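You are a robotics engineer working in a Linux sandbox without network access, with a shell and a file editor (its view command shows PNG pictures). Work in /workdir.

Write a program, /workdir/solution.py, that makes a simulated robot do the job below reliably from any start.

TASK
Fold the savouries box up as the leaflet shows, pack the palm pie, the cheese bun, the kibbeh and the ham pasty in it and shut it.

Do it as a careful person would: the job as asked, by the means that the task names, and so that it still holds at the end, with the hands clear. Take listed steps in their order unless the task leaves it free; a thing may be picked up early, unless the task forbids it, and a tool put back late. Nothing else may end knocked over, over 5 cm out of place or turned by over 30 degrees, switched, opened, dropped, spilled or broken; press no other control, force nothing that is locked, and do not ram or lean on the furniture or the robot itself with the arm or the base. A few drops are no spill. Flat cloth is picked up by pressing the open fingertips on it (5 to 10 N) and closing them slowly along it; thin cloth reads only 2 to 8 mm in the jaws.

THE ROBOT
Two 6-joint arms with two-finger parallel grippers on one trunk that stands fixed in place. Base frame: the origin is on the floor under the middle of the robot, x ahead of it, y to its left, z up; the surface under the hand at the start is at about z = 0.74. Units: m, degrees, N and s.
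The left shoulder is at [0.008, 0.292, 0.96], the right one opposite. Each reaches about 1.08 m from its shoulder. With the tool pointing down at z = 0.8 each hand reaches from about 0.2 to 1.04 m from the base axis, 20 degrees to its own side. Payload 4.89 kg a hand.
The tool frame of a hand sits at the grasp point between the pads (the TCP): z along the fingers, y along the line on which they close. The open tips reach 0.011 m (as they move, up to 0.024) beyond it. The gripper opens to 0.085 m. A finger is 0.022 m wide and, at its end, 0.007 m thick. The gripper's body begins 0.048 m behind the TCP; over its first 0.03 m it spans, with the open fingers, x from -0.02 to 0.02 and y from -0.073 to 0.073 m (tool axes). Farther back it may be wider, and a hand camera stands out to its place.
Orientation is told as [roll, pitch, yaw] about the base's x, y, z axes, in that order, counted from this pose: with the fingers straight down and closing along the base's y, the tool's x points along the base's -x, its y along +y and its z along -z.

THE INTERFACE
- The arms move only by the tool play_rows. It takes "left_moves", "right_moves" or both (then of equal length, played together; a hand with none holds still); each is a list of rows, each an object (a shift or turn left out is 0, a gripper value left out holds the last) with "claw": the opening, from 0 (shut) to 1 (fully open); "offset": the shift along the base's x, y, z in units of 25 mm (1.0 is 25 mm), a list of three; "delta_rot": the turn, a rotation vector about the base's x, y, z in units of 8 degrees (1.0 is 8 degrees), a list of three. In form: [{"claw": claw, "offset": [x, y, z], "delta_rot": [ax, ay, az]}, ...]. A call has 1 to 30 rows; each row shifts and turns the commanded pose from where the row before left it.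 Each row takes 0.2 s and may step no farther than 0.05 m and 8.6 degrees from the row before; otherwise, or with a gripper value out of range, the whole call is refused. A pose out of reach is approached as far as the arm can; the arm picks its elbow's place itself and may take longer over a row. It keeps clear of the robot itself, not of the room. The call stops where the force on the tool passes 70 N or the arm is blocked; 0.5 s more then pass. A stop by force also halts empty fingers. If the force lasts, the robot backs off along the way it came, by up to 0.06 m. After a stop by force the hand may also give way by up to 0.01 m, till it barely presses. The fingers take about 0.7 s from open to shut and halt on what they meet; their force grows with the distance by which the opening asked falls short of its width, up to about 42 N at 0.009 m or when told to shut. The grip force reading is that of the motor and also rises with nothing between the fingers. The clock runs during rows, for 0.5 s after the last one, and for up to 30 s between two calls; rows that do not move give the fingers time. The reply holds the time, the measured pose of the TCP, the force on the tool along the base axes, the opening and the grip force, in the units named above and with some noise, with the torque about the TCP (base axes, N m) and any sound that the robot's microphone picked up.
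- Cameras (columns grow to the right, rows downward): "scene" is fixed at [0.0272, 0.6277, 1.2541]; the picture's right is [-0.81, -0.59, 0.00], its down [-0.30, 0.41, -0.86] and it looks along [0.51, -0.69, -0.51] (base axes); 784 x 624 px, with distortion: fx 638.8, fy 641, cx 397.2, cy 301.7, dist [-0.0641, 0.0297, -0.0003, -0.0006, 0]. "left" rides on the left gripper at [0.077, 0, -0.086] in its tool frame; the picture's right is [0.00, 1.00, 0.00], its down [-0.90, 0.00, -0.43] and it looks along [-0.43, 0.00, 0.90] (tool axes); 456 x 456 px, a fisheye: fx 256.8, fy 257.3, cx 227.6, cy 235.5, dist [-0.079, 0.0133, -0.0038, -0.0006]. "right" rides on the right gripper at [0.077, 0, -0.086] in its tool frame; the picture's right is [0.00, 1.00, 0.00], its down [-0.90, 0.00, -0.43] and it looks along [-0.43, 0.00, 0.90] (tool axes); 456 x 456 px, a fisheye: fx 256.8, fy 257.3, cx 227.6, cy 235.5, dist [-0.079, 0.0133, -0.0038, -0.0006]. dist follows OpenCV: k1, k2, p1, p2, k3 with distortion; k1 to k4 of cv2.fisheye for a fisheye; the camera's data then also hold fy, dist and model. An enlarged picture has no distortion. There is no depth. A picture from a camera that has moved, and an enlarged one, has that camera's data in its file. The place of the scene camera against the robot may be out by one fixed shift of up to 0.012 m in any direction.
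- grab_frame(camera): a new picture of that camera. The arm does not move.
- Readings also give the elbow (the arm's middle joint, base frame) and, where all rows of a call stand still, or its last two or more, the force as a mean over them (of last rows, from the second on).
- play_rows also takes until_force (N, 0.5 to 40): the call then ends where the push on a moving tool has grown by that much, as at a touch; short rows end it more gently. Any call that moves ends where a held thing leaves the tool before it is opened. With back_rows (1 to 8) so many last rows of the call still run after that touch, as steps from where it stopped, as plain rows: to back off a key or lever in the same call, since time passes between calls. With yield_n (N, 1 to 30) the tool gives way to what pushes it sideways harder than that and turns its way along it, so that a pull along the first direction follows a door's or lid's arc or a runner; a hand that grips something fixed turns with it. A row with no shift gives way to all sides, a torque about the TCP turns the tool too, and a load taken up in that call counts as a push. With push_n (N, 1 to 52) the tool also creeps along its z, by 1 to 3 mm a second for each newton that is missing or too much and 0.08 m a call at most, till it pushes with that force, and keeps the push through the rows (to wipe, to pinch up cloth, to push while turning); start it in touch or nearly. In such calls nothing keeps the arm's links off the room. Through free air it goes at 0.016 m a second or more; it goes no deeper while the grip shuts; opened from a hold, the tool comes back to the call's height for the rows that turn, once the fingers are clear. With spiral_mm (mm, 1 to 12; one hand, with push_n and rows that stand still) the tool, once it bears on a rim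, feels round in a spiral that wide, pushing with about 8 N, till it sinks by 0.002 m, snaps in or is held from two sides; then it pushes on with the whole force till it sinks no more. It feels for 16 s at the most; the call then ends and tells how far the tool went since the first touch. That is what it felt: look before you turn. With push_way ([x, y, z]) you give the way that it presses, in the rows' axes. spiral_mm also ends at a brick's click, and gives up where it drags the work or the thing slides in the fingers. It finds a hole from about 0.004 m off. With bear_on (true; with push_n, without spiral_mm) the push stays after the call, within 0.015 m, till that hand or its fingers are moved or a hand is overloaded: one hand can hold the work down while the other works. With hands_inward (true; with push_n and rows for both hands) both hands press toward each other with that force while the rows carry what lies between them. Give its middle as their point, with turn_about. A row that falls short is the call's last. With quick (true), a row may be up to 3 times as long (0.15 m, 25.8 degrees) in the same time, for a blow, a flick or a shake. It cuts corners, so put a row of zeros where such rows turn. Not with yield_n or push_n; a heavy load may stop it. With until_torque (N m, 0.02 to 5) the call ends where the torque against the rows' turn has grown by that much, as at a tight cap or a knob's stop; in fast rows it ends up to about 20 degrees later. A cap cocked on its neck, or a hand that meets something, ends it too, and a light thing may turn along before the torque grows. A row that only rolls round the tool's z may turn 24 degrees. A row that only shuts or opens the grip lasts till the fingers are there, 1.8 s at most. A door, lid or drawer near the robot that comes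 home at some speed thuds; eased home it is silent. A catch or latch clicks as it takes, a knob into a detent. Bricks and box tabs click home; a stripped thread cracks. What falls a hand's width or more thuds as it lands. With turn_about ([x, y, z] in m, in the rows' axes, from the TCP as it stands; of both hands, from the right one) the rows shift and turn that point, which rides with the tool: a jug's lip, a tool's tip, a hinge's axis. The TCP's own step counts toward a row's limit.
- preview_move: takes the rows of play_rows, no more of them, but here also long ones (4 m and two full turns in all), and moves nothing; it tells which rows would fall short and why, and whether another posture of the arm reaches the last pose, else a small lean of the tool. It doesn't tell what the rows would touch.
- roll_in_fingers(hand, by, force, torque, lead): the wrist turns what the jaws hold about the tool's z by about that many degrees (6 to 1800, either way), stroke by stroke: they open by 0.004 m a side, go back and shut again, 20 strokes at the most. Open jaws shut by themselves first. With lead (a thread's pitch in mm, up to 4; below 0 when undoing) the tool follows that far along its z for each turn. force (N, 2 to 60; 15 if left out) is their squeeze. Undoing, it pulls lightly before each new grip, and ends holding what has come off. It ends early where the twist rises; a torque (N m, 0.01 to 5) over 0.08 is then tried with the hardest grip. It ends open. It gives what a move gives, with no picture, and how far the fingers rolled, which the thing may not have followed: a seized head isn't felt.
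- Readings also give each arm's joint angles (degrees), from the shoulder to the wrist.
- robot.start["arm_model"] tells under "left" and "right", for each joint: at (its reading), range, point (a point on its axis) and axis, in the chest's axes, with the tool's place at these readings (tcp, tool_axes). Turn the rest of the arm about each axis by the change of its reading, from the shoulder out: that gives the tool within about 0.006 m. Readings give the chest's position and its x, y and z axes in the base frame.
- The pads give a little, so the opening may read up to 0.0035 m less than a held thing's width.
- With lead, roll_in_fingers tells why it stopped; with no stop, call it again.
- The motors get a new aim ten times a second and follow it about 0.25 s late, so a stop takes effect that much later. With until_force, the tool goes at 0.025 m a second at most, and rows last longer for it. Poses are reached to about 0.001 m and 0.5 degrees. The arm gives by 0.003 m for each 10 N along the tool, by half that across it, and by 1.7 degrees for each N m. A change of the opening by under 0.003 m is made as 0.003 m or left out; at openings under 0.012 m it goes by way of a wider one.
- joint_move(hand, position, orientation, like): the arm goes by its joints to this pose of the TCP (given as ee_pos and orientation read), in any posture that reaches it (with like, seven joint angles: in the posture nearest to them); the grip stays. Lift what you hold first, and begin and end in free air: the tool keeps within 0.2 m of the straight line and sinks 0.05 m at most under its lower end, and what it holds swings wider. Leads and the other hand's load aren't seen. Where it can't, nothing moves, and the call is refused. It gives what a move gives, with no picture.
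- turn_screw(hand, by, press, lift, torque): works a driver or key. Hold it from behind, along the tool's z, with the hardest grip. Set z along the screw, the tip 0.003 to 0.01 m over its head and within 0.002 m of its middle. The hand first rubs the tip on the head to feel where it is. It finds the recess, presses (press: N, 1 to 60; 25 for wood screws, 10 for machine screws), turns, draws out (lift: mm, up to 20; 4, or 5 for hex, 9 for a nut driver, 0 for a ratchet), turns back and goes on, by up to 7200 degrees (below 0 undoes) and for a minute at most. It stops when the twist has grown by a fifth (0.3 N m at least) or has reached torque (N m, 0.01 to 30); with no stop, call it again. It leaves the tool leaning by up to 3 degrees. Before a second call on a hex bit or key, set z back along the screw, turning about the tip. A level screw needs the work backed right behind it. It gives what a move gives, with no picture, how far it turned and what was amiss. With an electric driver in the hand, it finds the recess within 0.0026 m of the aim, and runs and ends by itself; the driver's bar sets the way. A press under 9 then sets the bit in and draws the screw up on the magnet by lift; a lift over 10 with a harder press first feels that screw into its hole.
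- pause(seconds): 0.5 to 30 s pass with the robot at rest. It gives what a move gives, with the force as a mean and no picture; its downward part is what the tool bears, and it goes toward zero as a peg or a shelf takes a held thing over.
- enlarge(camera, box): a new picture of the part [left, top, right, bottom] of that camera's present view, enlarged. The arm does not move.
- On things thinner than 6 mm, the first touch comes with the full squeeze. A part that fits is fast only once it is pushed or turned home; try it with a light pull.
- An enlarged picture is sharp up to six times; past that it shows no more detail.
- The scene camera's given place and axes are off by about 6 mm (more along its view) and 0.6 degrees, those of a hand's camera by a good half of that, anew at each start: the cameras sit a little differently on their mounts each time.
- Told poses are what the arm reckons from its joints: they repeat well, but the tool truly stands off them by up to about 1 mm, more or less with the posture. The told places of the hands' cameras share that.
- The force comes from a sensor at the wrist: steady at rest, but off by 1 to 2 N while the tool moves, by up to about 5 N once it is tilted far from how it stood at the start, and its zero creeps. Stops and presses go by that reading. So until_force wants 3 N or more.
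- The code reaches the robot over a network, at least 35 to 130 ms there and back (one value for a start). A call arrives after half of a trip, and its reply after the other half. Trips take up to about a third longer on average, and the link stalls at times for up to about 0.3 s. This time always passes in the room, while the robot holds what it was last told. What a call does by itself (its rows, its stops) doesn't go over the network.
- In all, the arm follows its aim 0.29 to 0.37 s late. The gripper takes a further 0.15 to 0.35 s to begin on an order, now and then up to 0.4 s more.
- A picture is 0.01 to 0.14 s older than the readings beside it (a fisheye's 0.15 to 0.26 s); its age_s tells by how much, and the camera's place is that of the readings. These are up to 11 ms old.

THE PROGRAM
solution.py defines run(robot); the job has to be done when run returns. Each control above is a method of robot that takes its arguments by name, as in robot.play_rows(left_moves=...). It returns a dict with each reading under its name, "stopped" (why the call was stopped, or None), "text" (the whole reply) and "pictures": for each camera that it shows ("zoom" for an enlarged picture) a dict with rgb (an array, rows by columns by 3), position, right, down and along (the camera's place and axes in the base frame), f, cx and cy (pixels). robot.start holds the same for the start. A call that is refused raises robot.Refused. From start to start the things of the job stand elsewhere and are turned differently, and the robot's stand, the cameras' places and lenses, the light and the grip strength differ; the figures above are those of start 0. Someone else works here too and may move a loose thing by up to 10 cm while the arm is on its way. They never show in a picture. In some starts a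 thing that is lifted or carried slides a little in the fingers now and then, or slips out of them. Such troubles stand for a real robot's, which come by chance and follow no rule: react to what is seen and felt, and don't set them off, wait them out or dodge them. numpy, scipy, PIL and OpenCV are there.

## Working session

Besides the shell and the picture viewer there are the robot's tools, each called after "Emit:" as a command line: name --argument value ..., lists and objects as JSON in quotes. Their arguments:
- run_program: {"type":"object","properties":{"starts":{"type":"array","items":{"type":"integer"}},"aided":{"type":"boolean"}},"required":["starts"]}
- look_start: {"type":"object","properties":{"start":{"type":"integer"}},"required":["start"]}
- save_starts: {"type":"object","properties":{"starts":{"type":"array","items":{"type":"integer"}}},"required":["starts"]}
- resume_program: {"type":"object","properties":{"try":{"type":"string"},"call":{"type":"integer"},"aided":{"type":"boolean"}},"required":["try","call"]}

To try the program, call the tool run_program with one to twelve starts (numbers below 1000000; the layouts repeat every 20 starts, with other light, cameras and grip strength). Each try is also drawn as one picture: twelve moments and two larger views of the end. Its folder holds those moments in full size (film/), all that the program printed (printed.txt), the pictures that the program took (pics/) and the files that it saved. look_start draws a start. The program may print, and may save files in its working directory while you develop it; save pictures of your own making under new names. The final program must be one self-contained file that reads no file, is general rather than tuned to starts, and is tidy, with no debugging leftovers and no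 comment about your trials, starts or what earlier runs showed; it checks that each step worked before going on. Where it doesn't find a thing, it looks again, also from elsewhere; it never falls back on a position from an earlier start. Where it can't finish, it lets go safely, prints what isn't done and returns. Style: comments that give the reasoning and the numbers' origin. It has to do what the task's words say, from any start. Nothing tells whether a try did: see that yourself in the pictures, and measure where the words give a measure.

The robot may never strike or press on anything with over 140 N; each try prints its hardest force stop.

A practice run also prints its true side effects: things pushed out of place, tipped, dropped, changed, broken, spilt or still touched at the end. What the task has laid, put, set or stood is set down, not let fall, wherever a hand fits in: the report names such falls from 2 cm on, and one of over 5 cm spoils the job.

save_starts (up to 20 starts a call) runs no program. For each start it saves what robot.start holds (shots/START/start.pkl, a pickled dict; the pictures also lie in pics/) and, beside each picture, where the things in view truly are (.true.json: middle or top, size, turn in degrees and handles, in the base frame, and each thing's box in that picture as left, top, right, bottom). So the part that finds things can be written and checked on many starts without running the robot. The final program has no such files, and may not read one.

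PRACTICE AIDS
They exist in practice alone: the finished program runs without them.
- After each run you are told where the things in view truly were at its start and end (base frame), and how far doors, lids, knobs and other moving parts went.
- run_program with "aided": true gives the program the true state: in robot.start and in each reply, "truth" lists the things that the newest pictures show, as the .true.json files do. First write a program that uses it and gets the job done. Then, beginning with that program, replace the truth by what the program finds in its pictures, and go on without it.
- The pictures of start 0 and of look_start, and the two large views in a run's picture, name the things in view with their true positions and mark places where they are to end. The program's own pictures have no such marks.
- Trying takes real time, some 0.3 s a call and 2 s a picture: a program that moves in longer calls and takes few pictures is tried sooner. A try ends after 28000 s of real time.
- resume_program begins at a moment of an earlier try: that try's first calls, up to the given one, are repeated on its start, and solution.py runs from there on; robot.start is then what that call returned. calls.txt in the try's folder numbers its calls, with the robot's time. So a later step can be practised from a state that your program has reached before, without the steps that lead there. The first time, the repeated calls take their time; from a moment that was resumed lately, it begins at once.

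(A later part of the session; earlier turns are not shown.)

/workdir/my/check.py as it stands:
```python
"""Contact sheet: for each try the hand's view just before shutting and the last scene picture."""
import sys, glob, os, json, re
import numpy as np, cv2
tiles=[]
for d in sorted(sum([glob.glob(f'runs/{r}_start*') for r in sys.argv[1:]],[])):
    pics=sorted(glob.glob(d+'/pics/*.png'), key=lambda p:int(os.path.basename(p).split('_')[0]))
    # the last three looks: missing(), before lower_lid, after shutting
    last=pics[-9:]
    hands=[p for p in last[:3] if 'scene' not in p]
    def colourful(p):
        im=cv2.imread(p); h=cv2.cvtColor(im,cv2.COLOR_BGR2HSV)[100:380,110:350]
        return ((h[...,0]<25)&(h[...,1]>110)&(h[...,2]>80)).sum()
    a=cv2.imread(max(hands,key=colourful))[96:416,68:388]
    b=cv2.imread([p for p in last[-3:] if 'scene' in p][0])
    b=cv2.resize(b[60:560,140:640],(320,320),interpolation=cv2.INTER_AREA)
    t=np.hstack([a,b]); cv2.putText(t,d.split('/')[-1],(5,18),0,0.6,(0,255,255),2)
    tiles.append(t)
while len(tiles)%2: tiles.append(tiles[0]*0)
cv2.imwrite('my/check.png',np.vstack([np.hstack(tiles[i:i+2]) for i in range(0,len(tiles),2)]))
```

View /workdir/my/check.png

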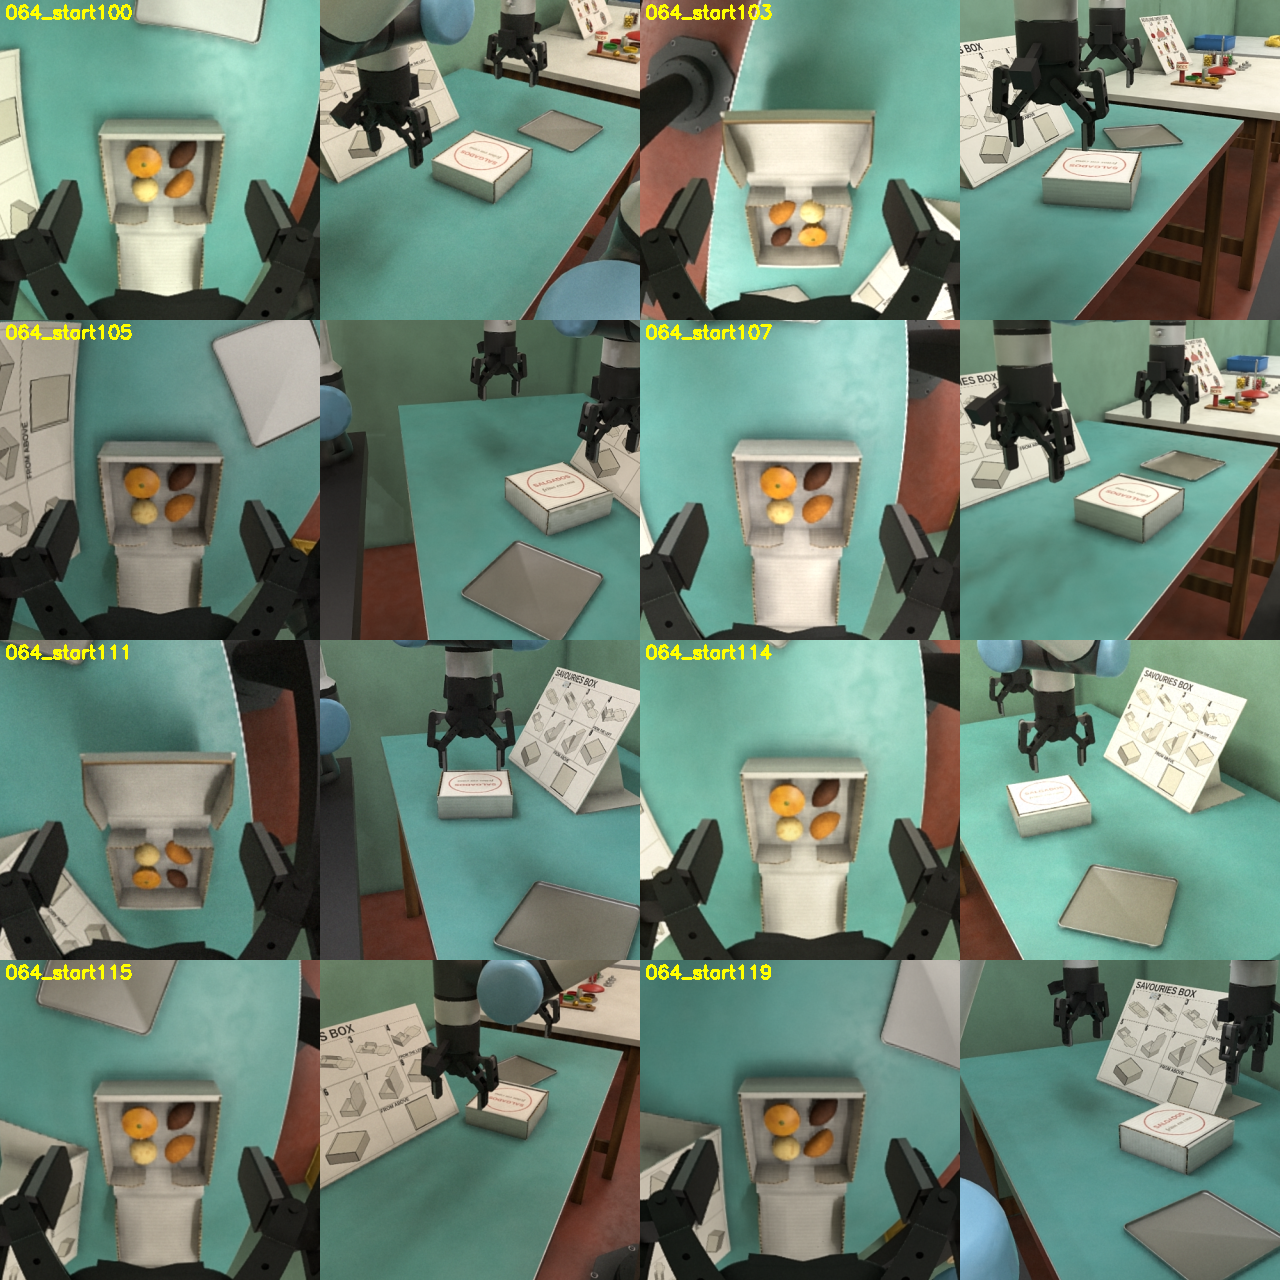

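Emit:
run_program --starts '[101,102,104,106,108,109,110,112,113,116,117,118]' --aided false

```text
start 101: the program ran to its end; ended at 692 s after 385 calls; force stops 0; side effects: none; picture: runs/065_start101/film.png
truly, at the start (base frame, m): savouries box middle [0.422, 0.183, 0.741], turned -4.0 degrees; palm pie middle [0.463, -0.228, 0.758], turned 45.0 degrees; savouries box inside top [0.422, 0.185, 0.743], turned -4.0 degrees; cheese bun middle [0.523, -0.17, 0.758], turned 45.0 degrees; kibbeh middle [0.404, -0.169, 0.758], turned 125.0 degrees; ham pasty middle [0.464, -0.11, 0.755], turned 145.0 degrees; savouries box leaflet middle [0.73, 0.177, 0.873], turned -88.0 degrees; savouries box right side middle [0.53, 0.177, 0.741], turned to -0.0 degrees (shut 90.0, open 0.0); savouries box right front ear middle [0.523, 0.069, 0.741], turned to -0.0 degrees (shut 90.0, open 0.0); savouries box right back ear middle [0.537, 0.284, 0.741], turned to 0.0 degrees (shut 90.0, open 0.0); savouries box front wall middle [0.416, 0.075, 0.741], turned to -0.0 degrees (shut 90.0, open 0.0); savouries box back wall middle [0.429, 0.291, 0.741], turned to -0.0 degrees (shut 90.0, open 0.0); savouries box wall top middle [0.414, 0.045, 0.741], turned to -0.0 degrees (shut 90.0, open 0.0); savouries box inner wall middle [0.412, 0.016, 0.741], turned to -0.0 degrees (shut 90.0, open 0.0); small baking tray middle [0.464, -0.169, 0.744], turned 45.0 degrees; savouries box right lid wing middle [0.533, 0.392, 0.741], turned to 0.0 degrees (shut 90.0, open 0.0)
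truly, at the end (base frame, m): savouries box middle [0.481, 0.211, 0.741], turned -4.0 degrees; savouries box wall top middle [0.476, 0.133, 0.795], turned to 89.8 degrees (shut 90.0, open 0.0); savouries box front wall middle [0.475, 0.13, 0.768], turned to 89.5 degrees (shut 90.0, open 0.0); savouries box lid flap middle [0.476, 0.141, 0.771], turned to 87.0 degrees (shut 90.0, open 0.0); savouries box inner wall middle [0.476, 0.137, 0.768], turned to 89.5 degrees (shut 90.0, open 0.0); savouries box lid middle [0.482, 0.219, 0.794], turned to 92.8 degrees (shut 90.0, open 0.0); savouries box left lid wing middle [0.407, 0.221, 0.774], turned to 96.8 degrees (shut 90.0, open 0.0); savouries box left side middle [0.4, 0.217, 0.768], turned to 90.2 degrees (shut 90.0, open 0.0); savouries box right side middle [0.562, 0.206, 0.768], turned to 90.6 degrees (shut 90.0, open 0.0); savouries box back wall middle [0.487, 0.294, 0.768], turned to 87.7 degrees (shut 90.0, open 0.0); savouries box left back ear middle [0.435, 0.294, 0.768], turned to 89.5 degrees (shut 90.0, open 0.0); savouries box leaflet middle [0.731, 0.177, 0.873], turned -88.0 degrees; small baking tray middle [0.464, -0.169, 0.744], turned 45.0 degrees
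truly, parts that move: savouries box right side turns from 90 (shut) to 0 (open) degrees: -0 at the start, -0 to 109.2 on the way, 90.6 at the end; savouries box right front ear turns from 90 (shut) to 0 (open) degrees: -0 at the start, -0.5 to 157 on the way, 89.6 at the end; savouries box right back ear turns from 90 (shut) to 0 (open) degrees: 0 at the start, -0.5 to 114.3 on the way, 89.5 at the end; savouries box front wall turns from 90 (shut) to 0 (open) degrees: -0 at the start, -0 to 119.9 on the way, 89.5 at the end; savouries box back wall turns from 90 (shut) to 0 (open) degrees: -0 at the start, -0.3 to 90.5 on the way, 87.7 at the end; savouries box wall top turns from 90 (shut) to 0 (open) degrees: -0 at the start, -0 to 90.1 on the way, 89.8 at the end; savouries box inner wall turns from 90 (shut) to 0 (open) degrees: -0 at the start, -0 to 113.9 on the way, 89.5 at the end; savouries box right lid wing turns from 90 (shut) to 0 (open) degrees: 0 at the start, 0 to 172 on the way, 96.7 at the end
The box is folded, packed and shut.

start 102: the program ran to its end; ended at 666 s after 388 calls; force stops 0; side effects: none; picture: runs/065_start102/film.png
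truly, at the start (base frame, m): savouries box middle [0.436, 0.221, 0.741], turned -7.0 degrees; palm pie middle [0.511, -0.176, 0.758], turned 117.0 degrees; savouries box inside top [0.436, 0.223, 0.743], turned -7.0 degrees; cheese bun middle [0.474, -0.101, 0.758], turned 117.0 degrees; kibbeh middle [0.436, -0.214, 0.758], turned -163.0 degrees; ham pasty middle [0.399, -0.139, 0.755], turned -143.0 degrees; savouries box leaflet middle [0.743, 0.182, 0.873], turned -92.0 degrees; savouries box right side middle [0.544, 0.208, 0.741], turned to -0.0 degrees (shut 90.0, open 0.0); savouries box right back ear middle [0.556, 0.315, 0.741], turned to 0.0 degrees (shut 90.0, open 0.0); savouries box back wall middle [0.449, 0.328, 0.741], turned to -0.0 degrees (shut 90.0, open 0.0); savouries box right front ear middle [0.531, 0.101, 0.741], turned to -0.0 degrees (shut 90.0, open 0.0); savouries box right lid wing middle [0.558, 0.422, 0.741], turned to 0.0 degrees (shut 90.0, open 0.0); savouries box front wall middle [0.423, 0.113, 0.741], turned to -0.0 degrees (shut 90.0, open 0.0); savouries box lid middle [0.461, 0.431, 0.741], turned to 0.0 degrees (shut 90.0, open 0.0); savouries box wall top middle [0.42, 0.084, 0.741], turned to -0.0 degrees (shut 90.0, open 0.0); savouries box left side middle [0.329, 0.234, 0.741], turned to -0.0 degrees (shut 90.0, open 0.0)
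truly, at the end (base frame, m): savouries box wall top middle [0.479, 0.13, 0.795], turned to 88.6 degrees (shut 90.0, open 0.0); savouries box front wall middle [0.478, 0.127, 0.768], turned to 89.5 degrees (shut 90.0, open 0.0); savouries box lid flap middle [0.479, 0.138, 0.771], turned to 87.0 degrees (shut 90.0, open 0.0); savouries box lid middle [0.485, 0.215, 0.794], turned to 92.7 degrees (shut 90.0, open 0.0); savouries box left lid wing middle [0.41, 0.218, 0.774], turned to 96.6 degrees (shut 90.0, open 0.0); savouries box left side middle [0.403, 0.214, 0.768], turned to 89.9 degrees (shut 90.0, open 0.0); savouries box right side middle [0.566, 0.202, 0.768], turned to 89.3 degrees (shut 90.0, open 0.0); savouries box back wall middle [0.49, 0.291, 0.768], turned to 87.7 degrees (shut 90.0, open 0.0); small baking tray middle [0.455, -0.157, 0.744], turned 117.0 degrees; savouries box leaflet middle [0.743, 0.182, 0.873], turned -92.0 degrees
truly, parts that move: savouries box right side turns from 90 (shut) to 0 (open) degrees: -0 at the start, -0 to 108.9 on the way, 89.3 at the end; savouries box right back ear turns from 90 (shut) to 0 (open) degrees: 0 at the start, -0.5 to 113.4 on the way, 89.5 at the end; savouries box back wall turns from 90 (shut) to 0 (open) degrees: -0 at the start, -0.8 to 90.5 on the way, 87.7 at the end; savouries box right front ear turns from 90 (shut) to 0 (open) degrees: -0 at the start, -0.5 to 155.4 on the way, 89.6 at the end; savouries box right lid wing turns from 90 (shut) to 0 (open) degrees: 0 at the start, 0 to 172 on the way, 96.4 at the end; savouries box front wall turns from 90 (shut) to 0 (open) degrees: -0 at the start, -0 to 116.7 on the way, 89.5 at the end; savouries box lid turns from 90 (shut) to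 0 (open) degrees: 0 at the start, -0.6 to 92.7 on the way, 92.7 at the end; savouries box wall top turns from 90 (shut) to 0 (open) degrees: -0 at the start, -0 to 89.9 on the way, 88.6 at the end
The box is folded, packed and shut.

start 104: the program ran to its end; ended at 659 s after 392 calls; force stops 0; side effects: none; picture: runs/065_start104/film.png
truly, at the start (base frame, m): savouries box middle [0.435, 0.199, 0.741], turned 41.0 degrees; palm pie middle [0.561, -0.249, 0.758], turned 88.0 degrees; savouries box inside top [0.434, 0.2, 0.743], turned 41.0 degrees; cheese bun middle [0.565, -0.165, 0.758], turned 88.0 degrees; kibbeh middle [0.477, -0.245, 0.758], turned 168.0 degrees; ham pasty middle [0.48, -0.162, 0.755], turned -172.0 degrees; savouries box leaflet middle [0.766, 0.234, 0.873], turned -73.0 degrees; savouries box right front ear middle [0.588, 0.189, 0.741], turned to -0.0 degrees (shut 90.0, open 0.0); savouries box right side middle [0.517, 0.27, 0.741], turned to -0.0 degrees (shut 90.0, open 0.0); savouries box front wall middle [0.507, 0.117, 0.741], turned to -0.0 degrees (shut 90.0, open 0.0); savouries box right back ear middle [0.446, 0.351, 0.741], turned to 0.0 degrees (shut 90.0, open 0.0); savouries box wall top middle [0.526, 0.095, 0.741], turned to -0.0 degrees (shut 90.0, open 0.0); savouries box inner wall middle [0.546, 0.072, 0.741], turned to -0.0 degrees (shut 90.0, open 0.0); savouries box back wall middle [0.364, 0.28, 0.741], turned to -0.0 degrees (shut 90.0, open 0.0); small baking tray middle [0.52, -0.205, 0.744], turned 88.0 degrees; savouries box left front ear middle [0.425, 0.047, 0.741], turned to -0.0 degrees (shut 90.0, open 0.0)
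truly, at the end (base frame, m): savouries box wall top middle [0.44, 0.027, 0.794], turned to 93.1 degrees (shut 90.0, open 0.0); savouries box front wall middle [0.44, 0.024, 0.768], turned to 89.5 degrees (shut 90.0, open 0.0); savouries box lid flap middle [0.441, 0.035, 0.772], turned to 87.3 degrees (shut 90.0, open 0.0); savouries box inner wall middle [0.44, 0.031, 0.768], turned to 86.1 degrees (shut 90.0, open 0.0); savouries box lid middle [0.441, 0.113, 0.794], turned to 92.4 degrees (shut 90.0, open 0.0); savouries box left lid wing middle [0.366, 0.11, 0.774], turned to 96.7 degrees (shut 90.0, open 0.0); savouries box right side middle [0.522, 0.105, 0.768], turned to 89.6 degrees (shut 90.0, open 0.0); savouries box left side middle [0.359, 0.106, 0.768], turned to 90.2 degrees (shut 90.0, open 0.0); savouries box back wall middle [0.441, 0.188, 0.768], turned to 87.6 degrees (shut 90.0, open 0.0); small baking tray middle [0.52, -0.205, 0.744], turned 88.0 degrees; savouries box leaflet middle [0.766, 0.234, 0.873], turned -73.0 degrees
truly, parts that move: savouries box right front ear turns from 90 (shut) to 0 (open) degrees: -0 at the start, -0.6 to 158.1 on the way, 89.6 at the end; savouries box right side turns from 90 (shut) to 0 (open) degrees: -0 at the start, -0 to 107.6 on the way, 89.6 at the end; savouries box front wall turns from 90 (shut) to 0 (open) degrees: -0 at the start, -0 to 122.1 on the way, 89.5 at the end; savouries box right back ear turns from 90 (shut) to 0 (open) degrees: 0 at the start, -0.6 to 106.3 on the way, 89.5 at the end; savouries box wall top turns from 90 (shut) to 0 (open) degrees: -0 at the start, -0 to 95 on the way, 93.1 at the end; savouries box inner wall turns from 90 (shut) to 0 (open) degrees: -0 at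 the start, -0 to 115.6 on the way, 86.1 at the end; savouries box back wall turns from 90 (shut) to 0 (open) degrees: -0 at the start, -0.4 to 90.5 on the way, 87.6 at the end; savouries box left front ear turns from 90 (shut) to 0 (open) degrees: -0 at the start, -2.7 to 158.1 on the way, 89.6 at the end
The box is folded, packed and shut.

start 106: the program ran to its end; ended at 642 s after 364 calls; force stops 0; side effects: none; picture: runs/065_start106/film.png
truly, at the start (base frame, m): savouries box middle [0.427, 0.143, 0.741], turned 12.0 degrees; palm pie middle [0.369, -0.109, 0.758], turned -91.0 degrees; savouries box inside top [0.427, 0.144, 0.743], turned 12.0 degrees; cheese bun middle [0.367, -0.193, 0.758], turned -91.0 degrees; kibbeh middle [0.453, -0.111, 0.758], turned -11.0 degrees; ham pasty middle [0.451, -0.195, 0.755], turned 9.0 degrees; savouries box leaflet middle [0.765, 0.044, 0.873], turned -109.0 degrees; savouries box right side middle [0.533, 0.165, 0.741], turned to -0.0 degrees (shut 90.0, open 0.0); savouries box right front ear middle [0.555, 0.06, 0.741], turned to -0.0 degrees (shut 90.0, open 0.0); savouries box right back ear middle [0.51, 0.271, 0.741], turned to 0.0 degrees (shut 90.0, open 0.0); small baking tray middle [0.41, -0.152, 0.744], turned -91.0 degrees; savouries box inner wall middle [0.462, -0.021, 0.741], turned to -0.0 degrees (shut 90.0, open 0.0); savouries box right lid wing middle [0.477, 0.373, 0.741], turned to 0.0 degrees (shut 90.0, open 0.0); savouries box front wall middle [0.45, 0.037, 0.741], turned to -0.0 degrees (shut 90.0, open 0.0); savouries box back wall middle [0.404, 0.249, 0.741], turned to -0.0 degrees (shut 90.0, open 0.0); savouries box wall top middle [0.456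, 0.008, 0.741], turned to -0.0 degrees (shut 90.0, open 0.0)
truly, at the end (base frame, m): savouries box middle [0.493, 0.195, 0.741], turned -4.0 degrees; savouries box wall top middle [0.487, 0.117, 0.795], turned to 85.8 degrees (shut 90.0, open 0.0); savouries box lid flap middle [0.487, 0.125, 0.773], turned to 87.4 degrees (shut 90.0, open 0.0); savouries box front wall middle [0.486, 0.114, 0.768], turned to 89.5 degrees (shut 90.0, open 0.0); savouries box inner wall middle [0.487, 0.121, 0.769], turned to 93.4 degrees (shut 90.0, open 0.0); savouries box lid middle [0.493, 0.202, 0.795], turned to 92.3 degrees (shut 90.0, open 0.0); savouries box left lid wing middle [0.419, 0.205, 0.774], turned to 96.6 degrees (shut 90.0, open 0.0); savouries box left side middle [0.411, 0.202, 0.768], turned to 89.9 degrees (shut 90.0, open 0.0); savouries box right side middle [0.574, 0.189, 0.768], turned to 89.3 degrees (shut 90.0, open 0.0); savouries box back wall middle [0.499, 0.278, 0.768], turned to 87.6 degrees (shut 90.0, open 0.0); small baking tray middle [0.41, -0.152, 0.744], turned -91.0 degrees; savouries box leaflet middle [0.765, 0.044, 0.873], turned -109.0 degrees
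truly, parts that move: savouries box right side turns from 90 (shut) to 0 (open) degrees: -0 at the start, -0 to 108.8 on the way, 89.3 at the end; savouries box right front ear turns from 90 (shut) to 0 (open) degrees: -0 at the start, -0.5 to 157.2 on the way, 89.6 at the end; savouries box right back ear turns from 90 (shut) to 0 (open) degrees: 0 at the start, -0.5 to 108.9 on the way, 89.5 at the end; savouries box inner wall turns from 90 (shut) to 0 (open) degrees: -0 at the start, -0 to 115.7 on the way, 93.4 at the end; savouries box right lid wing turns from 90 (shut) to 0 (open) degrees: 0 at the start, 0 to 171.7 on the way, 96.1 at the end; savouries box front wall turns from 90 (shut) to 0 (open) degrees: -0 at the start, -0 to 120 on the way, 89.5 at the end; savouries box back wall turns from 90 (shut) to 0 (open) degrees: -0 at the start, -0.5 to 90.5 on the way, 87.6 at the end; savouries box wall top turns from 90 (shut) to 0 (open) degrees: -0 at the start, -0 to 86 on the way, 85.8 at the end
The box is folded, packed and shut.

start 108: the program ran to its end; ended at 627 s after 343 calls; force stops 0; side effects: none; picture: runs/065_start108/film.png
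truly, at the start (base frame, m): savouries box middle [0.428, 0.097, 0.741], turned -12.0 degrees; palm pie middle [0.494, -0.324, 0.758], turned 36.0 degrees; savouries box inside top [0.428, 0.099, 0.743], turned -12.0 degrees; cheese bun middle [0.562, -0.275, 0.758], turned 36.0 degrees; kibbeh middle [0.445, -0.256, 0.758], turned 116.0 degrees; ham pasty middle [0.512, -0.207, 0.755], turned 136.0 degrees; savouries box right side middle [0.534, 0.074, 0.741], turned to -0.0 degrees (shut 90.0, open 0.0); savouries box right front ear middle [0.511, -0.031, 0.741], turned to -0.0 degrees (shut 90.0, open 0.0); savouries box right back ear middle [0.557, 0.179, 0.741], turned to 0.0 degrees (shut 90.0, open 0.0); small baking tray middle [0.503, -0.265, 0.744], turned 36.0 degrees; savouries box front wall middle [0.405, -0.008, 0.741], turned to -0.0 degrees (shut 90.0, open 0.0); savouries box wall top middle [0.398, -0.038, 0.741], turned to -0.0 degrees (shut 90.0, open 0.0); savouries box leaflet middle [0.791, 0.194, 0.873], turned -103.0 degrees; savouries box back wall middle [0.451, 0.203, 0.741], turned to -0.0 degrees (shut 90.0, open 0.0); savouries box inner wall middle [0.392, -0.066, 0.741], turned to -0.0 degrees (shut 90.0, open 0.0); savouries box right lid wing middle [0.569, 0.286, 0.741], turned to 0.0 degrees (shut 90.0, open 0.0)
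truly, at the end (base frame, m): savouries box middle [0.427, 0.092, 0.741], turned -13.0 degrees; savouries box wall top middle [0.41, 0.016, 0.794], turned to 93.3 degrees (shut 90.0, open 0.0); savouries box front wall middle [0.409, 0.012, 0.768], turned to 89.5 degrees (shut 90.0, open 0.0); savouries box lid flap middle [0.412, 0.024, 0.772], turned to 87.1 degrees (shut 90.0, open 0.0); savouries box inner wall middle [0.411, 0.019, 0.768], turned to 85.9 degrees (shut 90.0, open 0.0); savouries box lid middle [0.429, 0.099, 0.794], turned to 92.6 degrees (shut 90.0, open 0.0); savouries box left lid wing middle [0.356, 0.113, 0.774], turned to 96.5 degrees (shut 90.0, open 0.0); savouries box right side middle [0.507, 0.074, 0.768], turned to 89.6 degrees (shut 90.0, open 0.0); savouries box left side middle [0.348, 0.11, 0.768], turned to 90.2 degrees (shut 90.0, open 0.0); savouries box back wall middle [0.446, 0.173, 0.768], turned to 87.7 degrees (shut 90.0, open 0.0); savouries box left back ear middle [0.394, 0.18, 0.768], turned to 89.5 degrees (shut 90.0, open 0.0); small baking tray middle [0.503, -0.265, 0.744], turned 36.0 degrees; savouries box leaflet middle [0.791, 0.194, 0.873], turned -103.0 degrees
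truly, parts that move: savouries box right side turns from 90 (shut) to 0 (open) degrees: -0 at the start, -0 to 109.5 on the way, 89.6 at the end; savouries box right front ear turns from 90 (shut) to 0 (open) degrees: -0 at the start, -0.6 to 151.5 on the way, 89.6 at the end; savouries box right back ear turns from 90 (shut) to 0 (open) degrees: 0 at the start, -0.6 to 113.1 on the way, 89.5 at the end; savouries box front wall turns from 90 (shut) to 0 (open) degrees: -0 at the start, -0 to 112.7 on the way, 89.5 at the end; savouries box wall top turns from 90 (shut) to 0 (open) degrees: -0 at the start, -0 to 97.7 on the way, 93.3 at the end; savouries box back wall turns from 90 (shut) to 0 (open) degrees: -0 at the start, -1.5 to 90.5 on the way, 87.7 at the end; savouries box inner wall turns from 90 (shut) to 0 (open) degrees: -0 at the start, -0 to 110.5 on the way, 85.9 at the end; savouries box right lid wing turns from 90 (shut) to 0 (open) degrees: 0 at the start, 0 to 172 on the way, 96.4 at the end
The box is folded, packed and shut.

start 109: the program ran to its end; ended at 584 s after 335 calls; force stops 0; side effects: none; picture: runs/065_start109/film.png
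truly, at the start (base frame, m): savouries box middle [0.531, 0.041, 0.741], turned -25.0 degrees; palm pie middle [0.506, -0.239, 0.758], turned -138.0 degrees; savouries box inside top [0.532, 0.043, 0.743], turned -25.0 degrees; cheese bun middle [0.443, -0.295, 0.758], turned -138.0 degrees; kibbeh middle [0.562, -0.301, 0.758], turned -58.0 degrees; ham pasty middle [0.5, -0.357, 0.755], turned -38.0 degrees; savouries box back wall middle [0.577, 0.14, 0.741], turned to -0.0 degrees (shut 90.0, open 0.0); savouries box right back ear middle [0.675, 0.093, 0.741], turned to 0.0 degrees (shut 90.0, open 0.0); savouries box right side middle [0.63, -0.004, 0.741], turned to -0.0 degrees (shut 90.0, open 0.0); savouries box leaflet middle [0.851, 0.102, 0.873], turned -108.0 degrees; savouries box lid middle [0.62, 0.233, 0.741], turned to 0.0 degrees (shut 90.0, open 0.0); savouries box left back ear middle [0.479, 0.185, 0.741], turned to 0.0 degrees (shut 90.0, open 0.0); savouries box right lid wing middle [0.71, 0.195, 0.741], turned to 0.0 degrees (shut 90.0, open 0.0); savouries box left side middle [0.433, 0.087, 0.741], turned to -0.0 degrees (shut 90.0, open 0.0); savouries box left lid wing middle [0.533, 0.277, 0.741], turned to 0.0 degrees (shut 90.0, open 0.0); savouries box front wall middle [0.486, -0.057, 0.741], turned to -0.0 degrees (shut 90.0, open 0.0)
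truly, at the end (base frame, m): savouries box middle [0.533, 0.041, 0.741], turned -24.0 degrees; savouries box wall top middle [0.501, -0.031, 0.795], turned to 87.4 degrees (shut 90.0, open 0.0); savouries box front wall middle [0.5, -0.034, 0.768], turned to 89.5 degrees (shut 90.0, open 0.0); savouries box lid flap middle [0.504, -0.023, 0.772], turned to 87.2 degrees (shut 90.0, open 0.0); savouries box inner wall middle [0.503, -0.027, 0.769], turned to 91.9 degrees (shut 90.0, open 0.0); savouries box lid middle [0.536, 0.047, 0.794], turned to 92.5 degrees (shut 90.0, open 0.0); savouries box left lid wing middle [0.467, 0.075, 0.774], turned to 96.1 degrees (shut 90.0, open 0.0); savouries box left side middle [0.459, 0.074, 0.768], turned to 90.2 degrees (shut 90.0, open 0.0); savouries box right side middle [0.608, 0.007, 0.768], turned to 89.3 degrees (shut 90.0, open 0.0); savouries box back wall middle [0.567, 0.116, 0.768], turned to 87.6 degrees (shut 90.0, open 0.0); savouries box left back ear middle [0.518, 0.134, 0.768], turned to 89.5 degrees (shut 90.0, open 0.0); small baking tray middle [0.503, -0.298, 0.744], turned -138.0 degrees; savouries box leaflet middle [0.851, 0.102, 0.873], turned -108.0 degrees
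truly, parts that move: savouries box back wall turns from 90 (shut) to 0 (open) degrees: -0 at the start, -0.2 to 90.5 on the way, 87.6 at the end; savouries box right back ear turns from 90 (shut) to 0 (open) degrees: 0 at the start, -0.8 to 111.9 on the way, 89.5 at the end; savouries box right side turns from 90 (shut) to 0 (open) degrees: -0 at the start, -0 to 110 on the way, 89.3 at the end; savouries box lid turns from 90 (shut) to 0 (open) degrees: 0 at the start, -0.7 to 92.5 on the way, 92.5 at the end; savouries box left back ear turns from 90 (shut) to 0 (open) degrees: 0 at the start, -1.4 to 92.5 on the way, 89.5 at the end; savouries box right lid wing turns from 90 (shut) to 0 (open) degrees: 0 at the start, 0 to 171.6 on the way, 96 at the end; savouries box left side turns from 90 (shut) to 0 (open) degrees: -0 at the start, -0 to 108.3 on the way, 90.2 at the end; savouries box left lid wing turns from 90 (shut) to 0 (open) degrees: 0 at the start, 0 to 171.8 on the way, 96.1 at the end
The box is folded, packed and shut.

start 110: the program ran to its end; ended at 672 s after 371 calls; force stops 0; side effects: none; picture: runs/065_start110/film.png
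truly, at the start (base frame, m): savouries box middle [0.465, 0.171, 0.741], turned 17.0 degrees; palm pie middle [0.348, -0.313, 0.758], turned -56.0 degrees; savouries box inside top [0.465, 0.173, 0.743], turned 17.0 degrees; cheese bun middle [0.395, -0.382, 0.758], turned -56.0 degrees; kibbeh middle [0.417, -0.265, 0.758], turned 24.0 degrees; ham pasty middle [0.464, -0.334, 0.755], turned 44.0 degrees; savouries box leaflet middle [0.767, 0.099, 0.873], turned -96.0 degrees; savouries box wall top middle [0.506, 0.039, 0.741], turned to -0.0 degrees (shut 90.0, open 0.0); savouries box right front ear middle [0.6, 0.101, 0.741], turned to -0.0 degrees (shut 90.0, open 0.0); savouries box front wall middle [0.497, 0.068, 0.741], turned to -0.0 degrees (shut 90.0, open 0.0); savouries box inner wall middle [0.515, 0.011, 0.741], turned to -0.0 degrees (shut 90.0, open 0.0); savouries box right side middle [0.569, 0.204, 0.741], turned to -0.0 degrees (shut 90.0, open 0.0); savouries box left front ear middle [0.394, 0.037, 0.741], turned to -0.0 degrees (shut 90.0, open 0.0); savouries box left side middle [0.362, 0.139, 0.741], turned to -0.0 degrees (shut 90.0, open 0.0); small baking tray middle [0.406, -0.324, 0.744], turned -56.0 degrees; savouries box right back ear middle [0.537, 0.306, 0.741], turned to 0.0 degrees (shut 90.0, open 0.0)
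truly, at the end (base frame, m): savouries box wall top middle [0.437, 0.01, 0.795], turned to 85.5 degrees (shut 90.0, open 0.0); savouries box front wall middle [0.436, 0.007, 0.768], turned to 89.5 degrees (shut 90.0, open 0.0); savouries box lid flap middle [0.439, 0.018, 0.771], turned to 86.9 degrees (shut 90.0, open 0.0); savouries box inner wall middle [0.438, 0.014, 0.769], turned to 93.7 degrees (shut 90.0, open 0.0); savouries box lid middle [0.457, 0.093, 0.794], turned to 92.8 degrees (shut 90.0, open 0.0); savouries box left lid wing middle [0.384, 0.108, 0.773], turned to 96.9 degrees (shut 90.0, open 0.0); savouries box right side middle [0.535, 0.067, 0.768], turned to 89.4 degrees (shut 90.0, open 0.0); savouries box left side middle [0.376, 0.106, 0.768], turned to 89.9 degrees (shut 90.0, open 0.0); savouries box back wall middle [0.475, 0.167, 0.768], turned to 87.7 degrees (shut 90.0, open 0.0); small baking tray middle [0.406, -0.324, 0.744], turned -56.0 degrees; savouries box leaflet middle [0.767, 0.099, 0.873], turned -96.0 degrees
truly, parts that move: savouries box wall top turns from 90 (shut) to 0 (open) degrees: -0 at the start, -0 to 85.7 on the way, 85.5 at the end; savouries box right front ear turns from 90 (shut) to 0 (open) degrees: -0 at the start, -0.5 to 158.2 on the way, 89.6 at the end; savouries box front wall turns from 90 (shut) to 0 (open) degrees: -0 at the start, -0 to 122 on the way, 89.5 at the end; savouries box inner wall turns from 90 (shut) to 0 (open) degrees: -0 at the start, -0 to 116.3 on the way, 93.7 at the end; savouries box right side turns from 90 (shut) to 0 (open) degrees: -0 at the start, -0 to 109.7 on the way, 89.4 at the end; savouries box left front ear turns from 90 (shut) to 0 (open) degrees: -0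 at the start, -0.7 to 158.2 on the way, 89.6 at the end; savouries box left side turns from 90 (shut) to 0 (open) degrees: -0 at the start, -0 to 108.5 on the way, 89.9 at the end; savouries box right back ear turns from 90 (shut) to 0 (open) degrees: 0 at the start, -0.5 to 116.8 on the way, 89.6 at the end
The box is folded, packed and shut.

start 112: the program ran to its end; ended at 648 s after 360 calls; force stops 0; side effects: none; picture: runs/065_start112/film.png
truly, at the start (base frame, m): savouries box middle [0.53, 0.196, 0.741], turned -28.0 degrees; palm pie middle [0.589, -0.166, 0.758], turned 59.0 degrees; savouries box inside top [0.531, 0.197, 0.743], turned -28.0 degrees; cheese bun middle [0.633, -0.095, 0.758], turned 59.0 degrees; kibbeh middle [0.517, -0.122, 0.758], turned 139.0 degrees; ham pasty middle [0.56, -0.051, 0.755], turned 159.0 degrees; savouries box left side middle [0.435, 0.246, 0.741], turned to -0.0 degrees (shut 90.0, open 0.0); savouries box back wall middle [0.581, 0.291, 0.741], turned to -0.0 degrees (shut 90.0, open 0.0); savouries box left back ear middle [0.485, 0.341, 0.741], turned to 0.0 degrees (shut 90.0, open 0.0); savouries box front wall middle [0.48, 0.1, 0.741], turned to -0.0 degrees (shut 90.0, open 0.0); savouries box right side middle [0.626, 0.145, 0.741], turned to -0.0 degrees (shut 90.0, open 0.0); savouries box left front ear middle [0.385, 0.151, 0.741], turned to -0.0 degrees (shut 90.0, open 0.0); small baking tray middle [0.575, -0.108, 0.744], turned 59.0 degrees; savouries box wall top middle [0.466, 0.074, 0.741], turned to -0.0 degrees (shut 90.0, open 0.0); savouries box right back ear middle [0.676, 0.24, 0.741], turned to 0.0 degrees (shut 90.0, open 0.0); savouries box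 lid middle [0.629, 0.383, 0.741], turned to 0.0 degrees (shut 90.0, open 0.0)
truly, at the end (base frame, m): savouries box wall top middle [0.472, 0.115, 0.795], turned to 82.7 degrees (shut 90.0, open 0.0); savouries box front wall middle [0.471, 0.112, 0.768], turned to 89.5 degrees (shut 90.0, open 0.0); savouries box inner wall middle [0.472, 0.119, 0.769], turned to 96.5 degrees (shut 90.0, open 0.0); savouries box lid flap middle [0.473, 0.124, 0.771], turned to 86.8 degrees (shut 90.0, open 0.0); savouries box lid middle [0.485, 0.2, 0.794], turned to 93.0 degrees (shut 90.0, open 0.0); savouries box left lid wing middle [0.411, 0.209, 0.773], turned to 96.9 degrees (shut 90.0, open 0.0); savouries box left side middle [0.403, 0.206, 0.768], turned to 89.8 degrees (shut 90.0, open 0.0); savouries box right side middle [0.565, 0.18, 0.768], turned to 89.4 degrees (shut 90.0, open 0.0); savouries box back wall middle [0.497, 0.275, 0.768], turned to 87.7 degrees (shut 90.0, open 0.0); savouries box left back ear middle [0.445, 0.279, 0.768], turned to 89.5 degrees (shut 90.0, open 0.0); small baking tray middle [0.575, -0.108, 0.744], turned 59.0 degrees
truly, parts that move: savouries box left side turns from 90 (shut) to 0 (open) degrees: -0 at the start, -0 to 109.3 on the way, 89.8 at the end; savouries box back wall turns from 90 (shut) to 0 (open) degrees: -0 at the start, -0.3 to 90.5 on the way, 87.7 at the end; savouries box left back ear turns from 90 (shut) to 0 (open) degrees: 0 at the start, -1.9 to 90.1 on the way, 89.5 at the end; savouries box front wall turns from 90 (shut) to 0 (open) degrees: -0 at the start, -0 to 116.1 on the way, 89.5 at the end; savouries box right side turns from 90 (shut) to 0 (open) degrees: -0 at the start, -0 to 108.9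 on the way, 89.4 at the end; savouries box left front ear turns from 90 (shut) to 0 (open) degrees: -0 at the start, -1.9 to 154.1 on the way, 89.6 at the end; savouries box wall top turns from 90 (shut) to 0 (open) degrees: -0 at the start, -0 to 83 on the way, 82.7 at the end; savouries box right back ear turns from 90 (shut) to 0 (open) degrees: 0 at the start, -0.6 to 112 on the way, 89.6 at the end
The box is folded, packed and shut.

start 113: the program ran to its end; ended at 606 s after 349 calls; force stops 0; side effects: none; picture: runs/065_start113/film.png
truly, at the start (base frame, m): savouries box middle [0.572, 0.192, 0.741], turned -9.0 degrees; palm pie middle [0.542, -0.215, 0.758], turned -3.0 degrees; savouries box inside top [0.572, 0.193, 0.743], turned -9.0 degrees; cheese bun middle [0.625, -0.219, 0.758], turned -3.0 degrees; kibbeh middle [0.546, -0.131, 0.758], turned 77.0 degrees; ham pasty middle [0.629, -0.135, 0.755], turned 97.0 degrees; savouries box front wall middle [0.555, 0.085, 0.741], turned to -0.0 degrees (shut 90.0, open 0.0); savouries box wall top middle [0.55, 0.055, 0.741], turned to -0.0 degrees (shut 90.0, open 0.0); savouries box right front ear middle [0.662, 0.068, 0.741], turned to -0.0 degrees (shut 90.0, open 0.0); savouries box right side middle [0.679, 0.174, 0.741], turned to -0.0 degrees (shut 90.0, open 0.0); savouries box inner wall middle [0.546, 0.026, 0.741], turned to -0.0 degrees (shut 90.0, open 0.0); savouries box left front ear middle [0.448, 0.102, 0.741], turned to -0.0 degrees (shut 90.0, open 0.0); savouries box left side middle [0.465, 0.209, 0.741], turned to -0.0 degrees (shut 90.0, open 0.0); small baking tray middle [0.586, -0.175, 0.744], turned -3.0 degrees; savouries box back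 wall middle [0.589, 0.298, 0.741], turned to -0.0 degrees (shut 90.0, open 0.0); savouries box leaflet middle [0.857, 0.21, 0.873], turned -110.0 degrees
truly, at the end (base frame, m): savouries box middle [0.515, 0.166, 0.741], turned -9.0 degrees; savouries box wall top middle [0.503, 0.088, 0.794], turned to 93.2 degrees (shut 90.0, open 0.0); savouries box front wall middle [0.502, 0.085, 0.768], turned to 89.5 degrees (shut 90.0, open 0.0); savouries box lid flap middle [0.504, 0.096, 0.771], turned to 86.8 degrees (shut 90.0, open 0.0); savouries box inner wall middle [0.503, 0.092, 0.768], turned to 86.1 degrees (shut 90.0, open 0.0); savouries box lid middle [0.516, 0.173, 0.794], turned to 92.9 degrees (shut 90.0, open 0.0); savouries box left lid wing middle [0.442, 0.182, 0.773], turned to 96.2 degrees (shut 90.0, open 0.0); savouries box left side middle [0.435, 0.179, 0.768], turned to 90.2 degrees (shut 90.0, open 0.0); savouries box right side middle [0.595, 0.153, 0.768], turned to 90.6 degrees (shut 90.0, open 0.0); savouries box back wall middle [0.528, 0.247, 0.768], turned to 87.7 degrees (shut 90.0, open 0.0); small baking tray middle [0.586, -0.175, 0.744], turned -3.0 degrees; savouries box leaflet middle [0.857, 0.21, 0.873], turned -110.0 degrees
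truly, parts that move: savouries box front wall turns from 90 (shut) to 0 (open) degrees: -0 at the start, -0 to 121.8 on the way, 89.5 at the end; savouries box wall top turns from 90 (shut) to 0 (open) degrees: -0 at the start, -0 to 95 on the way, 93.2 at the end; savouries box right front ear turns from 90 (shut) to 0 (open) degrees: -0 at the start, -0.6 to 158.4 on the way, 89.6 at the end; savouries box right side turns from 90 (shut) to 0 (open) degrees: -0 at the start, -0 to 108.1 on the way, 90.6 at the end; savouries box inner wall turns from 90 (shut) to 0 (open) degrees: -0 at the start, -0 to 114.6 on the way, 86.1 at the end; savouries box left front ear turns from 90 (shut) to 0 (open) degrees: -0 at the start, -1.8 to 158.5 on the way, 89.6 at the end; savouries box left side turns from 90 (shut) to 0 (open) degrees: -0 at the start, -0 to 108.8 on the way, 90.2 at the end; savouries box back wall turns from 90 (shut) to 0 (open) degrees: -0 at the start, -0.4 to 90.5 on the way, 87.7 at the end
The box is folded, packed and shut.

start 116: the program ran to its end; ended at 616 s after 334 calls; force stops 0; side effects: none; picture: runs/065_start116/film.png
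truly, at the start (base frame, m): savouries box middle [0.541, 0.089, 0.741], turned -10.0 degrees; palm pie middle [0.636, -0.379, 0.758], turned 88.0 degrees; savouries box inside top [0.541, 0.09, 0.743], turned -10.0 degrees; cheese bun middle [0.64, -0.296, 0.758], turned 88.0 degrees; kibbeh middle [0.552, -0.376, 0.758], turned 168.0 degrees; ham pasty middle [0.556, -0.293, 0.755], turned -172.0 degrees; savouries box right side middle [0.647, 0.071, 0.741], turned to -0.0 degrees (shut 90.0, open 0.0); savouries box right back ear middle [0.665, 0.177, 0.741], turned to 0.0 degrees (shut 90.0, open 0.0); savouries box right front ear middle [0.629, -0.035, 0.741], turned to -0.0 degrees (shut 90.0, open 0.0); savouries box back wall middle [0.559, 0.195, 0.741], turned to -0.0 degrees (shut 90.0, open 0.0); savouries box front wall middle [0.523, -0.018, 0.741], turned to -0.0 degrees (shut 90.0, open 0.0); savouries box wall top middle [0.518, -0.048, 0.741], turned to -0.0 degrees (shut 90.0, open 0.0); small baking tray middle [0.596, -0.336, 0.744], turned 88.0 degrees; savouries box inner wall middle [0.513, -0.077, 0.741], turned to -0.0 degrees (shut 90.0, open 0.0); savouries box right lid wing middle [0.673, 0.284, 0.741], turned to 0.0 degrees (shut 90.0, open 0.0); savouries box left side middle [0.434, 0.107, 0.741], turned to -0.0 degrees (shut 90.0, open 0.0)
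truly, at the end (base frame, m): savouries box wall top middle [0.528, 0.013, 0.795], turned to 90.2 degrees (shut 90.0, open 0.0); savouries box front wall middle [0.527, 0.009, 0.768], turned to 89.5 degrees (shut 90.0, open 0.0); savouries box lid flap middle [0.529, 0.021, 0.772], turned to 87.1 degrees (shut 90.0, open 0.0); savouries box lid middle [0.543, 0.097, 0.794], turned to 92.6 degrees (shut 90.0, open 0.0); savouries box left lid wing middle [0.469, 0.107, 0.774], turned to 96.9 degrees (shut 90.0, open 0.0); savouries box left side middle [0.461, 0.104, 0.768], turned to 89.9 degrees (shut 90.0, open 0.0); savouries box right side middle [0.622, 0.076, 0.768], turned to 89.3 degrees (shut 90.0, open 0.0); savouries box back wall middle [0.556, 0.171, 0.768], turned to 87.7 degrees (shut 90.0, open 0.0); small baking tray middle [0.596, -0.336, 0.744], turned 88.0 degrees; savouries box leaflet middle [0.948, 0.006, 0.873], turned -80.0 degrees
truly, parts that move: savouries box right side turns from 90 (shut) to 0 (open) degrees: -0 at the start, -0 to 109.1 on the way, 89.3 at the end; savouries box right back ear turns from 90 (shut) to 0 (open) degrees: 0 at the start, -0.6 to 112.3 on the way, 89.5 at the end; savouries box right front ear turns from 90 (shut) to 0 (open) degrees: -0 at the start, -0.6 to 158.1 on the way, 89.6 at the end; savouries box back wall turns from 90 (shut) to 0 (open) degrees: -0 at the start, -1 to 90.5 on the way, 87.7 at the end; savouries box front wall turns from 90 (shut) to 0 (open) degrees: -0 at the start, -0 to 122 on the way, 89.5 at the end; savouries box wall top turns from 90 (shut) to 0 (open) degrees: -0 at the start, -0 to 92.8 on the way, 90.2 at the end; savouries box inner wall turns from 90 (shut)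 to 0 (open) degrees: -0 at the start, -0 to 109.7 on the way, 89 at the end; savouries box right lid wing turns from 90 (shut) to 0 (open) degrees: 0 at the start, 0 to 172 on the way, 96.7 at the end
The box is folded, packed and shut.

start 117: the program ran to its end; ended at 676 s after 381 calls; force stops 0; side effects: none; picture: runs/065_start117/film.png
truly, at the start (base frame, m): savouries box middle [0.415, 0.269, 0.741], turned -21.0 degrees; palm pie middle [0.481, -0.072, 0.758], turned -147.0 degrees; savouries box inside top [0.415, 0.271, 0.743], turned -21.0 degrees; cheese bun middle [0.411, -0.117, 0.758], turned -147.0 degrees; kibbeh middle [0.527, -0.142, 0.758], turned -67.0 degrees; ham pasty middle [0.457, -0.187, 0.755], turned -47.0 degrees; savouries box right lid wing middle [0.582, 0.435, 0.741], turned to 0.0 degrees (shut 90.0, open 0.0); small baking tray middle [0.469, -0.13, 0.744], turned -147.0 degrees; savouries box right back ear middle [0.554, 0.331, 0.741], turned to 0.0 degrees (shut 90.0, open 0.0); savouries box leaflet middle [0.819, 0.195, 0.873], turned -97.0 degrees; savouries box lid middle [0.49, 0.467, 0.741], turned to 0.0 degrees (shut 90.0, open 0.0); savouries box right side middle [0.516, 0.231, 0.741], turned to -0.0 degrees (shut 90.0, open 0.0); savouries box back wall middle [0.453, 0.37, 0.741], turned to -0.0 degrees (shut 90.0, open 0.0); savouries box lid flap middle [0.524, 0.559, 0.741], turned to 0.0 degrees (shut 90.0, open 0.0); savouries box left lid wing middle [0.4, 0.504, 0.741], turned to 0.0 degrees (shut 90.0, open 0.0); savouries box right front ear middle [0.478, 0.13, 0.741], turned to -0.0 degrees (shut 90.0, open 0.0)
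truly, at the end (base frame, m): savouries box wall top middle [0.497, 0.085, 0.795], turned to 85.2 degrees (shut 90.0, open 0.0); savouries box front wall middle [0.497, 0.081, 0.768], turned to 89.5 degrees (shut 90.0, open 0.0); savouries box lid flap middle [0.498, 0.093, 0.772], turned to 87.1 degrees (shut 90.0, open 0.0); savouries box inner wall middle [0.497, 0.088, 0.769], turned to 94.0 degrees (shut 90.0, open 0.0); savouries box lid middle [0.504, 0.17, 0.794], turned to 92.6 degrees (shut 90.0, open 0.0); savouries box left lid wing middle [0.429, 0.173, 0.774], turned to 96.7 degrees (shut 90.0, open 0.0); savouries box right side middle [0.585, 0.156, 0.768], turned to 89.3 degrees (shut 90.0, open 0.0); savouries box left side middle [0.422, 0.169, 0.768], turned to 89.8 degrees (shut 90.0, open 0.0); savouries box back wall middle [0.51, 0.245, 0.768], turned to 87.7 degrees (shut 90.0, open 0.0); small baking tray middle [0.469, -0.13, 0.744], turned -147.0 degrees; savouries box leaflet middle [0.819, 0.195, 0.873], turned -97.0 degrees
truly, parts that move: savouries box right lid wing turns from 90 (shut) to 0 (open) degrees: 0 at the start, 0 to 172 on the way, 96.4 at the end; savouries box right back ear turns from 90 (shut) to 0 (open) degrees: 0 at the start, -0.5 to 111.9 on the way, 89.6 at the end; savouries box lid turns from 90 (shut) to 0 (open) degrees: 0 at the start, -0.5 to 92.6 on the way, 92.6 at the end; savouries box right side turns from 90 (shut) to 0 (open) degrees: -0 at the start, -0 to 108.7 on the way, 89.3 at the end; savouries box back wall turns from 90 (shut) to 0 (open) degrees: -0 at the start, -0.2 to 90.5 on the way, 87.7 at the end; savouries box lid flap turns from 90 (shut) to 0 (open) degrees: 0 at the start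, 0 to 97 on the way, 87.1 at the end; savouries box left lid wing turns from 90 (shut) to 0 (open) degrees: 0 at the start, 0 to 172 on the way, 96.7 at the end; savouries box right front ear turns from 90 (shut) to 0 (open) degrees: -0 at the start, -0.5 to 158 on the way, 89.6 at the end
The box is folded, packed and shut.

start 118: the program ran to its end; ended at 642 s after 365 calls; force stops 0; side effects: none; picture: runs/065_start118/film.png
truly, at the start (base frame, m): savouries box middle [0.595, 0.204, 0.741], turned 62.0 degrees; palm pie middle [0.806, -0.083, 0.758], turned -175.0 degrees; savouries box inside top [0.593, 0.205, 0.743], turned 62.0 degrees; cheese bun middle [0.723, -0.09, 0.758], turned -175.0 degrees; kibbeh middle [0.813, -0.166, 0.758], turned -95.0 degrees; ham pasty middle [0.73, -0.174, 0.755], turned -75.0 degrees; savouries box right side middle [0.646, 0.299, 0.741], turned to -0.0 degrees (shut 90.0, open 0.0); savouries box right front ear middle [0.741, 0.248, 0.741], turned to -0.0 degrees (shut 90.0, open 0.0); savouries box front wall middle [0.69, 0.152, 0.741], turned to -0.0 degrees (shut 90.0, open 0.0); savouries box wall top middle [0.716, 0.138, 0.741], turned to 0.0 degrees (shut 90.0, open 0.0); savouries box right back ear middle [0.552, 0.35, 0.741], turned to 0.0 degrees (shut 90.0, open 0.0); savouries box inner wall middle [0.742, 0.124, 0.741], turned to 0.0 degrees (shut 90.0, open 0.0); savouries box back wall middle [0.5, 0.255, 0.741], turned to -0.0 degrees (shut 90.0, open 0.0); savouries box left side middle [0.543, 0.109, 0.741], turned to -0.0 degrees (shut 90.0, open 0.0); savouries box leaflet middle [0.98, 0.173, 0.873], turned -89.0 degrees; savouries box left front ear middle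 [0.638, 0.058, 0.741], turned to -0.0 degrees (shut 90.0, open 0.0)
truly, at the end (base frame, m): savouries box wall top middle [0.51, 0.085, 0.794], turned to 93.2 degrees (shut 90.0, open 0.0); savouries box front wall middle [0.51, 0.082, 0.768], turned to 89.5 degrees (shut 90.0, open 0.0); savouries box lid flap middle [0.512, 0.093, 0.772], turned to 87.0 degrees (shut 90.0, open 0.0); savouries box lid middle [0.523, 0.17, 0.794], turned to 92.7 degrees (shut 90.0, open 0.0); savouries box left lid wing middle [0.449, 0.178, 0.774], turned to 96.7 degrees (shut 90.0, open 0.0); savouries box left side middle [0.441, 0.175, 0.768], turned to 90.1 degrees (shut 90.0, open 0.0); savouries box right side middle [0.602, 0.151, 0.768], turned to 90.2 degrees (shut 90.0, open 0.0); savouries box back wall middle [0.534, 0.245, 0.768], turned to 87.7 degrees (shut 90.0, open 0.0); small baking tray middle [0.768, -0.128, 0.744], turned -175.0 degrees
truly, parts that move: savouries box right side turns from 90 (shut) to 0 (open) degrees: -0 at the start, -0 to 107.3 on the way, 90.2 at the end; savouries box right front ear turns from 90 (shut) to 0 (open) degrees: -0 at the start, -0.6 to 158.6 on the way, 89.6 at the end; savouries box front wall turns from 90 (shut) to 0 (open) degrees: -0 at the start, -0 to 122.9 on the way, 89.5 at the end; savouries box wall top turns from 90 (shut) to 0 (open) degrees: 0 at the start, 0 to 95 on the way, 93.2 at the end; savouries box right back ear turns from 90 (shut) to 0 (open) degrees: 0 at the start, -0.6 to 115.7 on the way, 89.5 at the end; savouries box inner wall turns from 90 (shut) to 0 (open) degrees: 0 at the start, 0 to 110.6 on the way, 86 at the end; savouries box back wall turns from 90 (shut) to 0 (open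) degrees: -0 at the start, -1.2 to 90.5 on the way, 87.7 at the end; savouries box left side turns from 90 (shut) to 0 (open) degrees: -0 at the start, -0 to 108 on the way, 90.1 at the end
The box is folded, packed and shut.
```

```bash
cd /workdir && python3 my/check.py 065 && python3 - <<'EOF'
import cv2
im=cv2.imread('my/check.png'); cv2.imwrite('my/check_a.png',im[:960]); cv2.imwrite('my/check_b.png',im[960:])
EOF
head -5 runs/065_start101/calls.txt | cut -c1-300; echo; grep -il "thud\|held thing\|crack" runs/06[45]_*/calls.txt; cmp solution.py runs/065_start118/solution.py && echo same
```

```text
1 3.6 s play_rows
2 4.7 s pause
3 4.8 s grab_frame
4 4.9 s grab_frame
5 7.9 s play_rows

same
```

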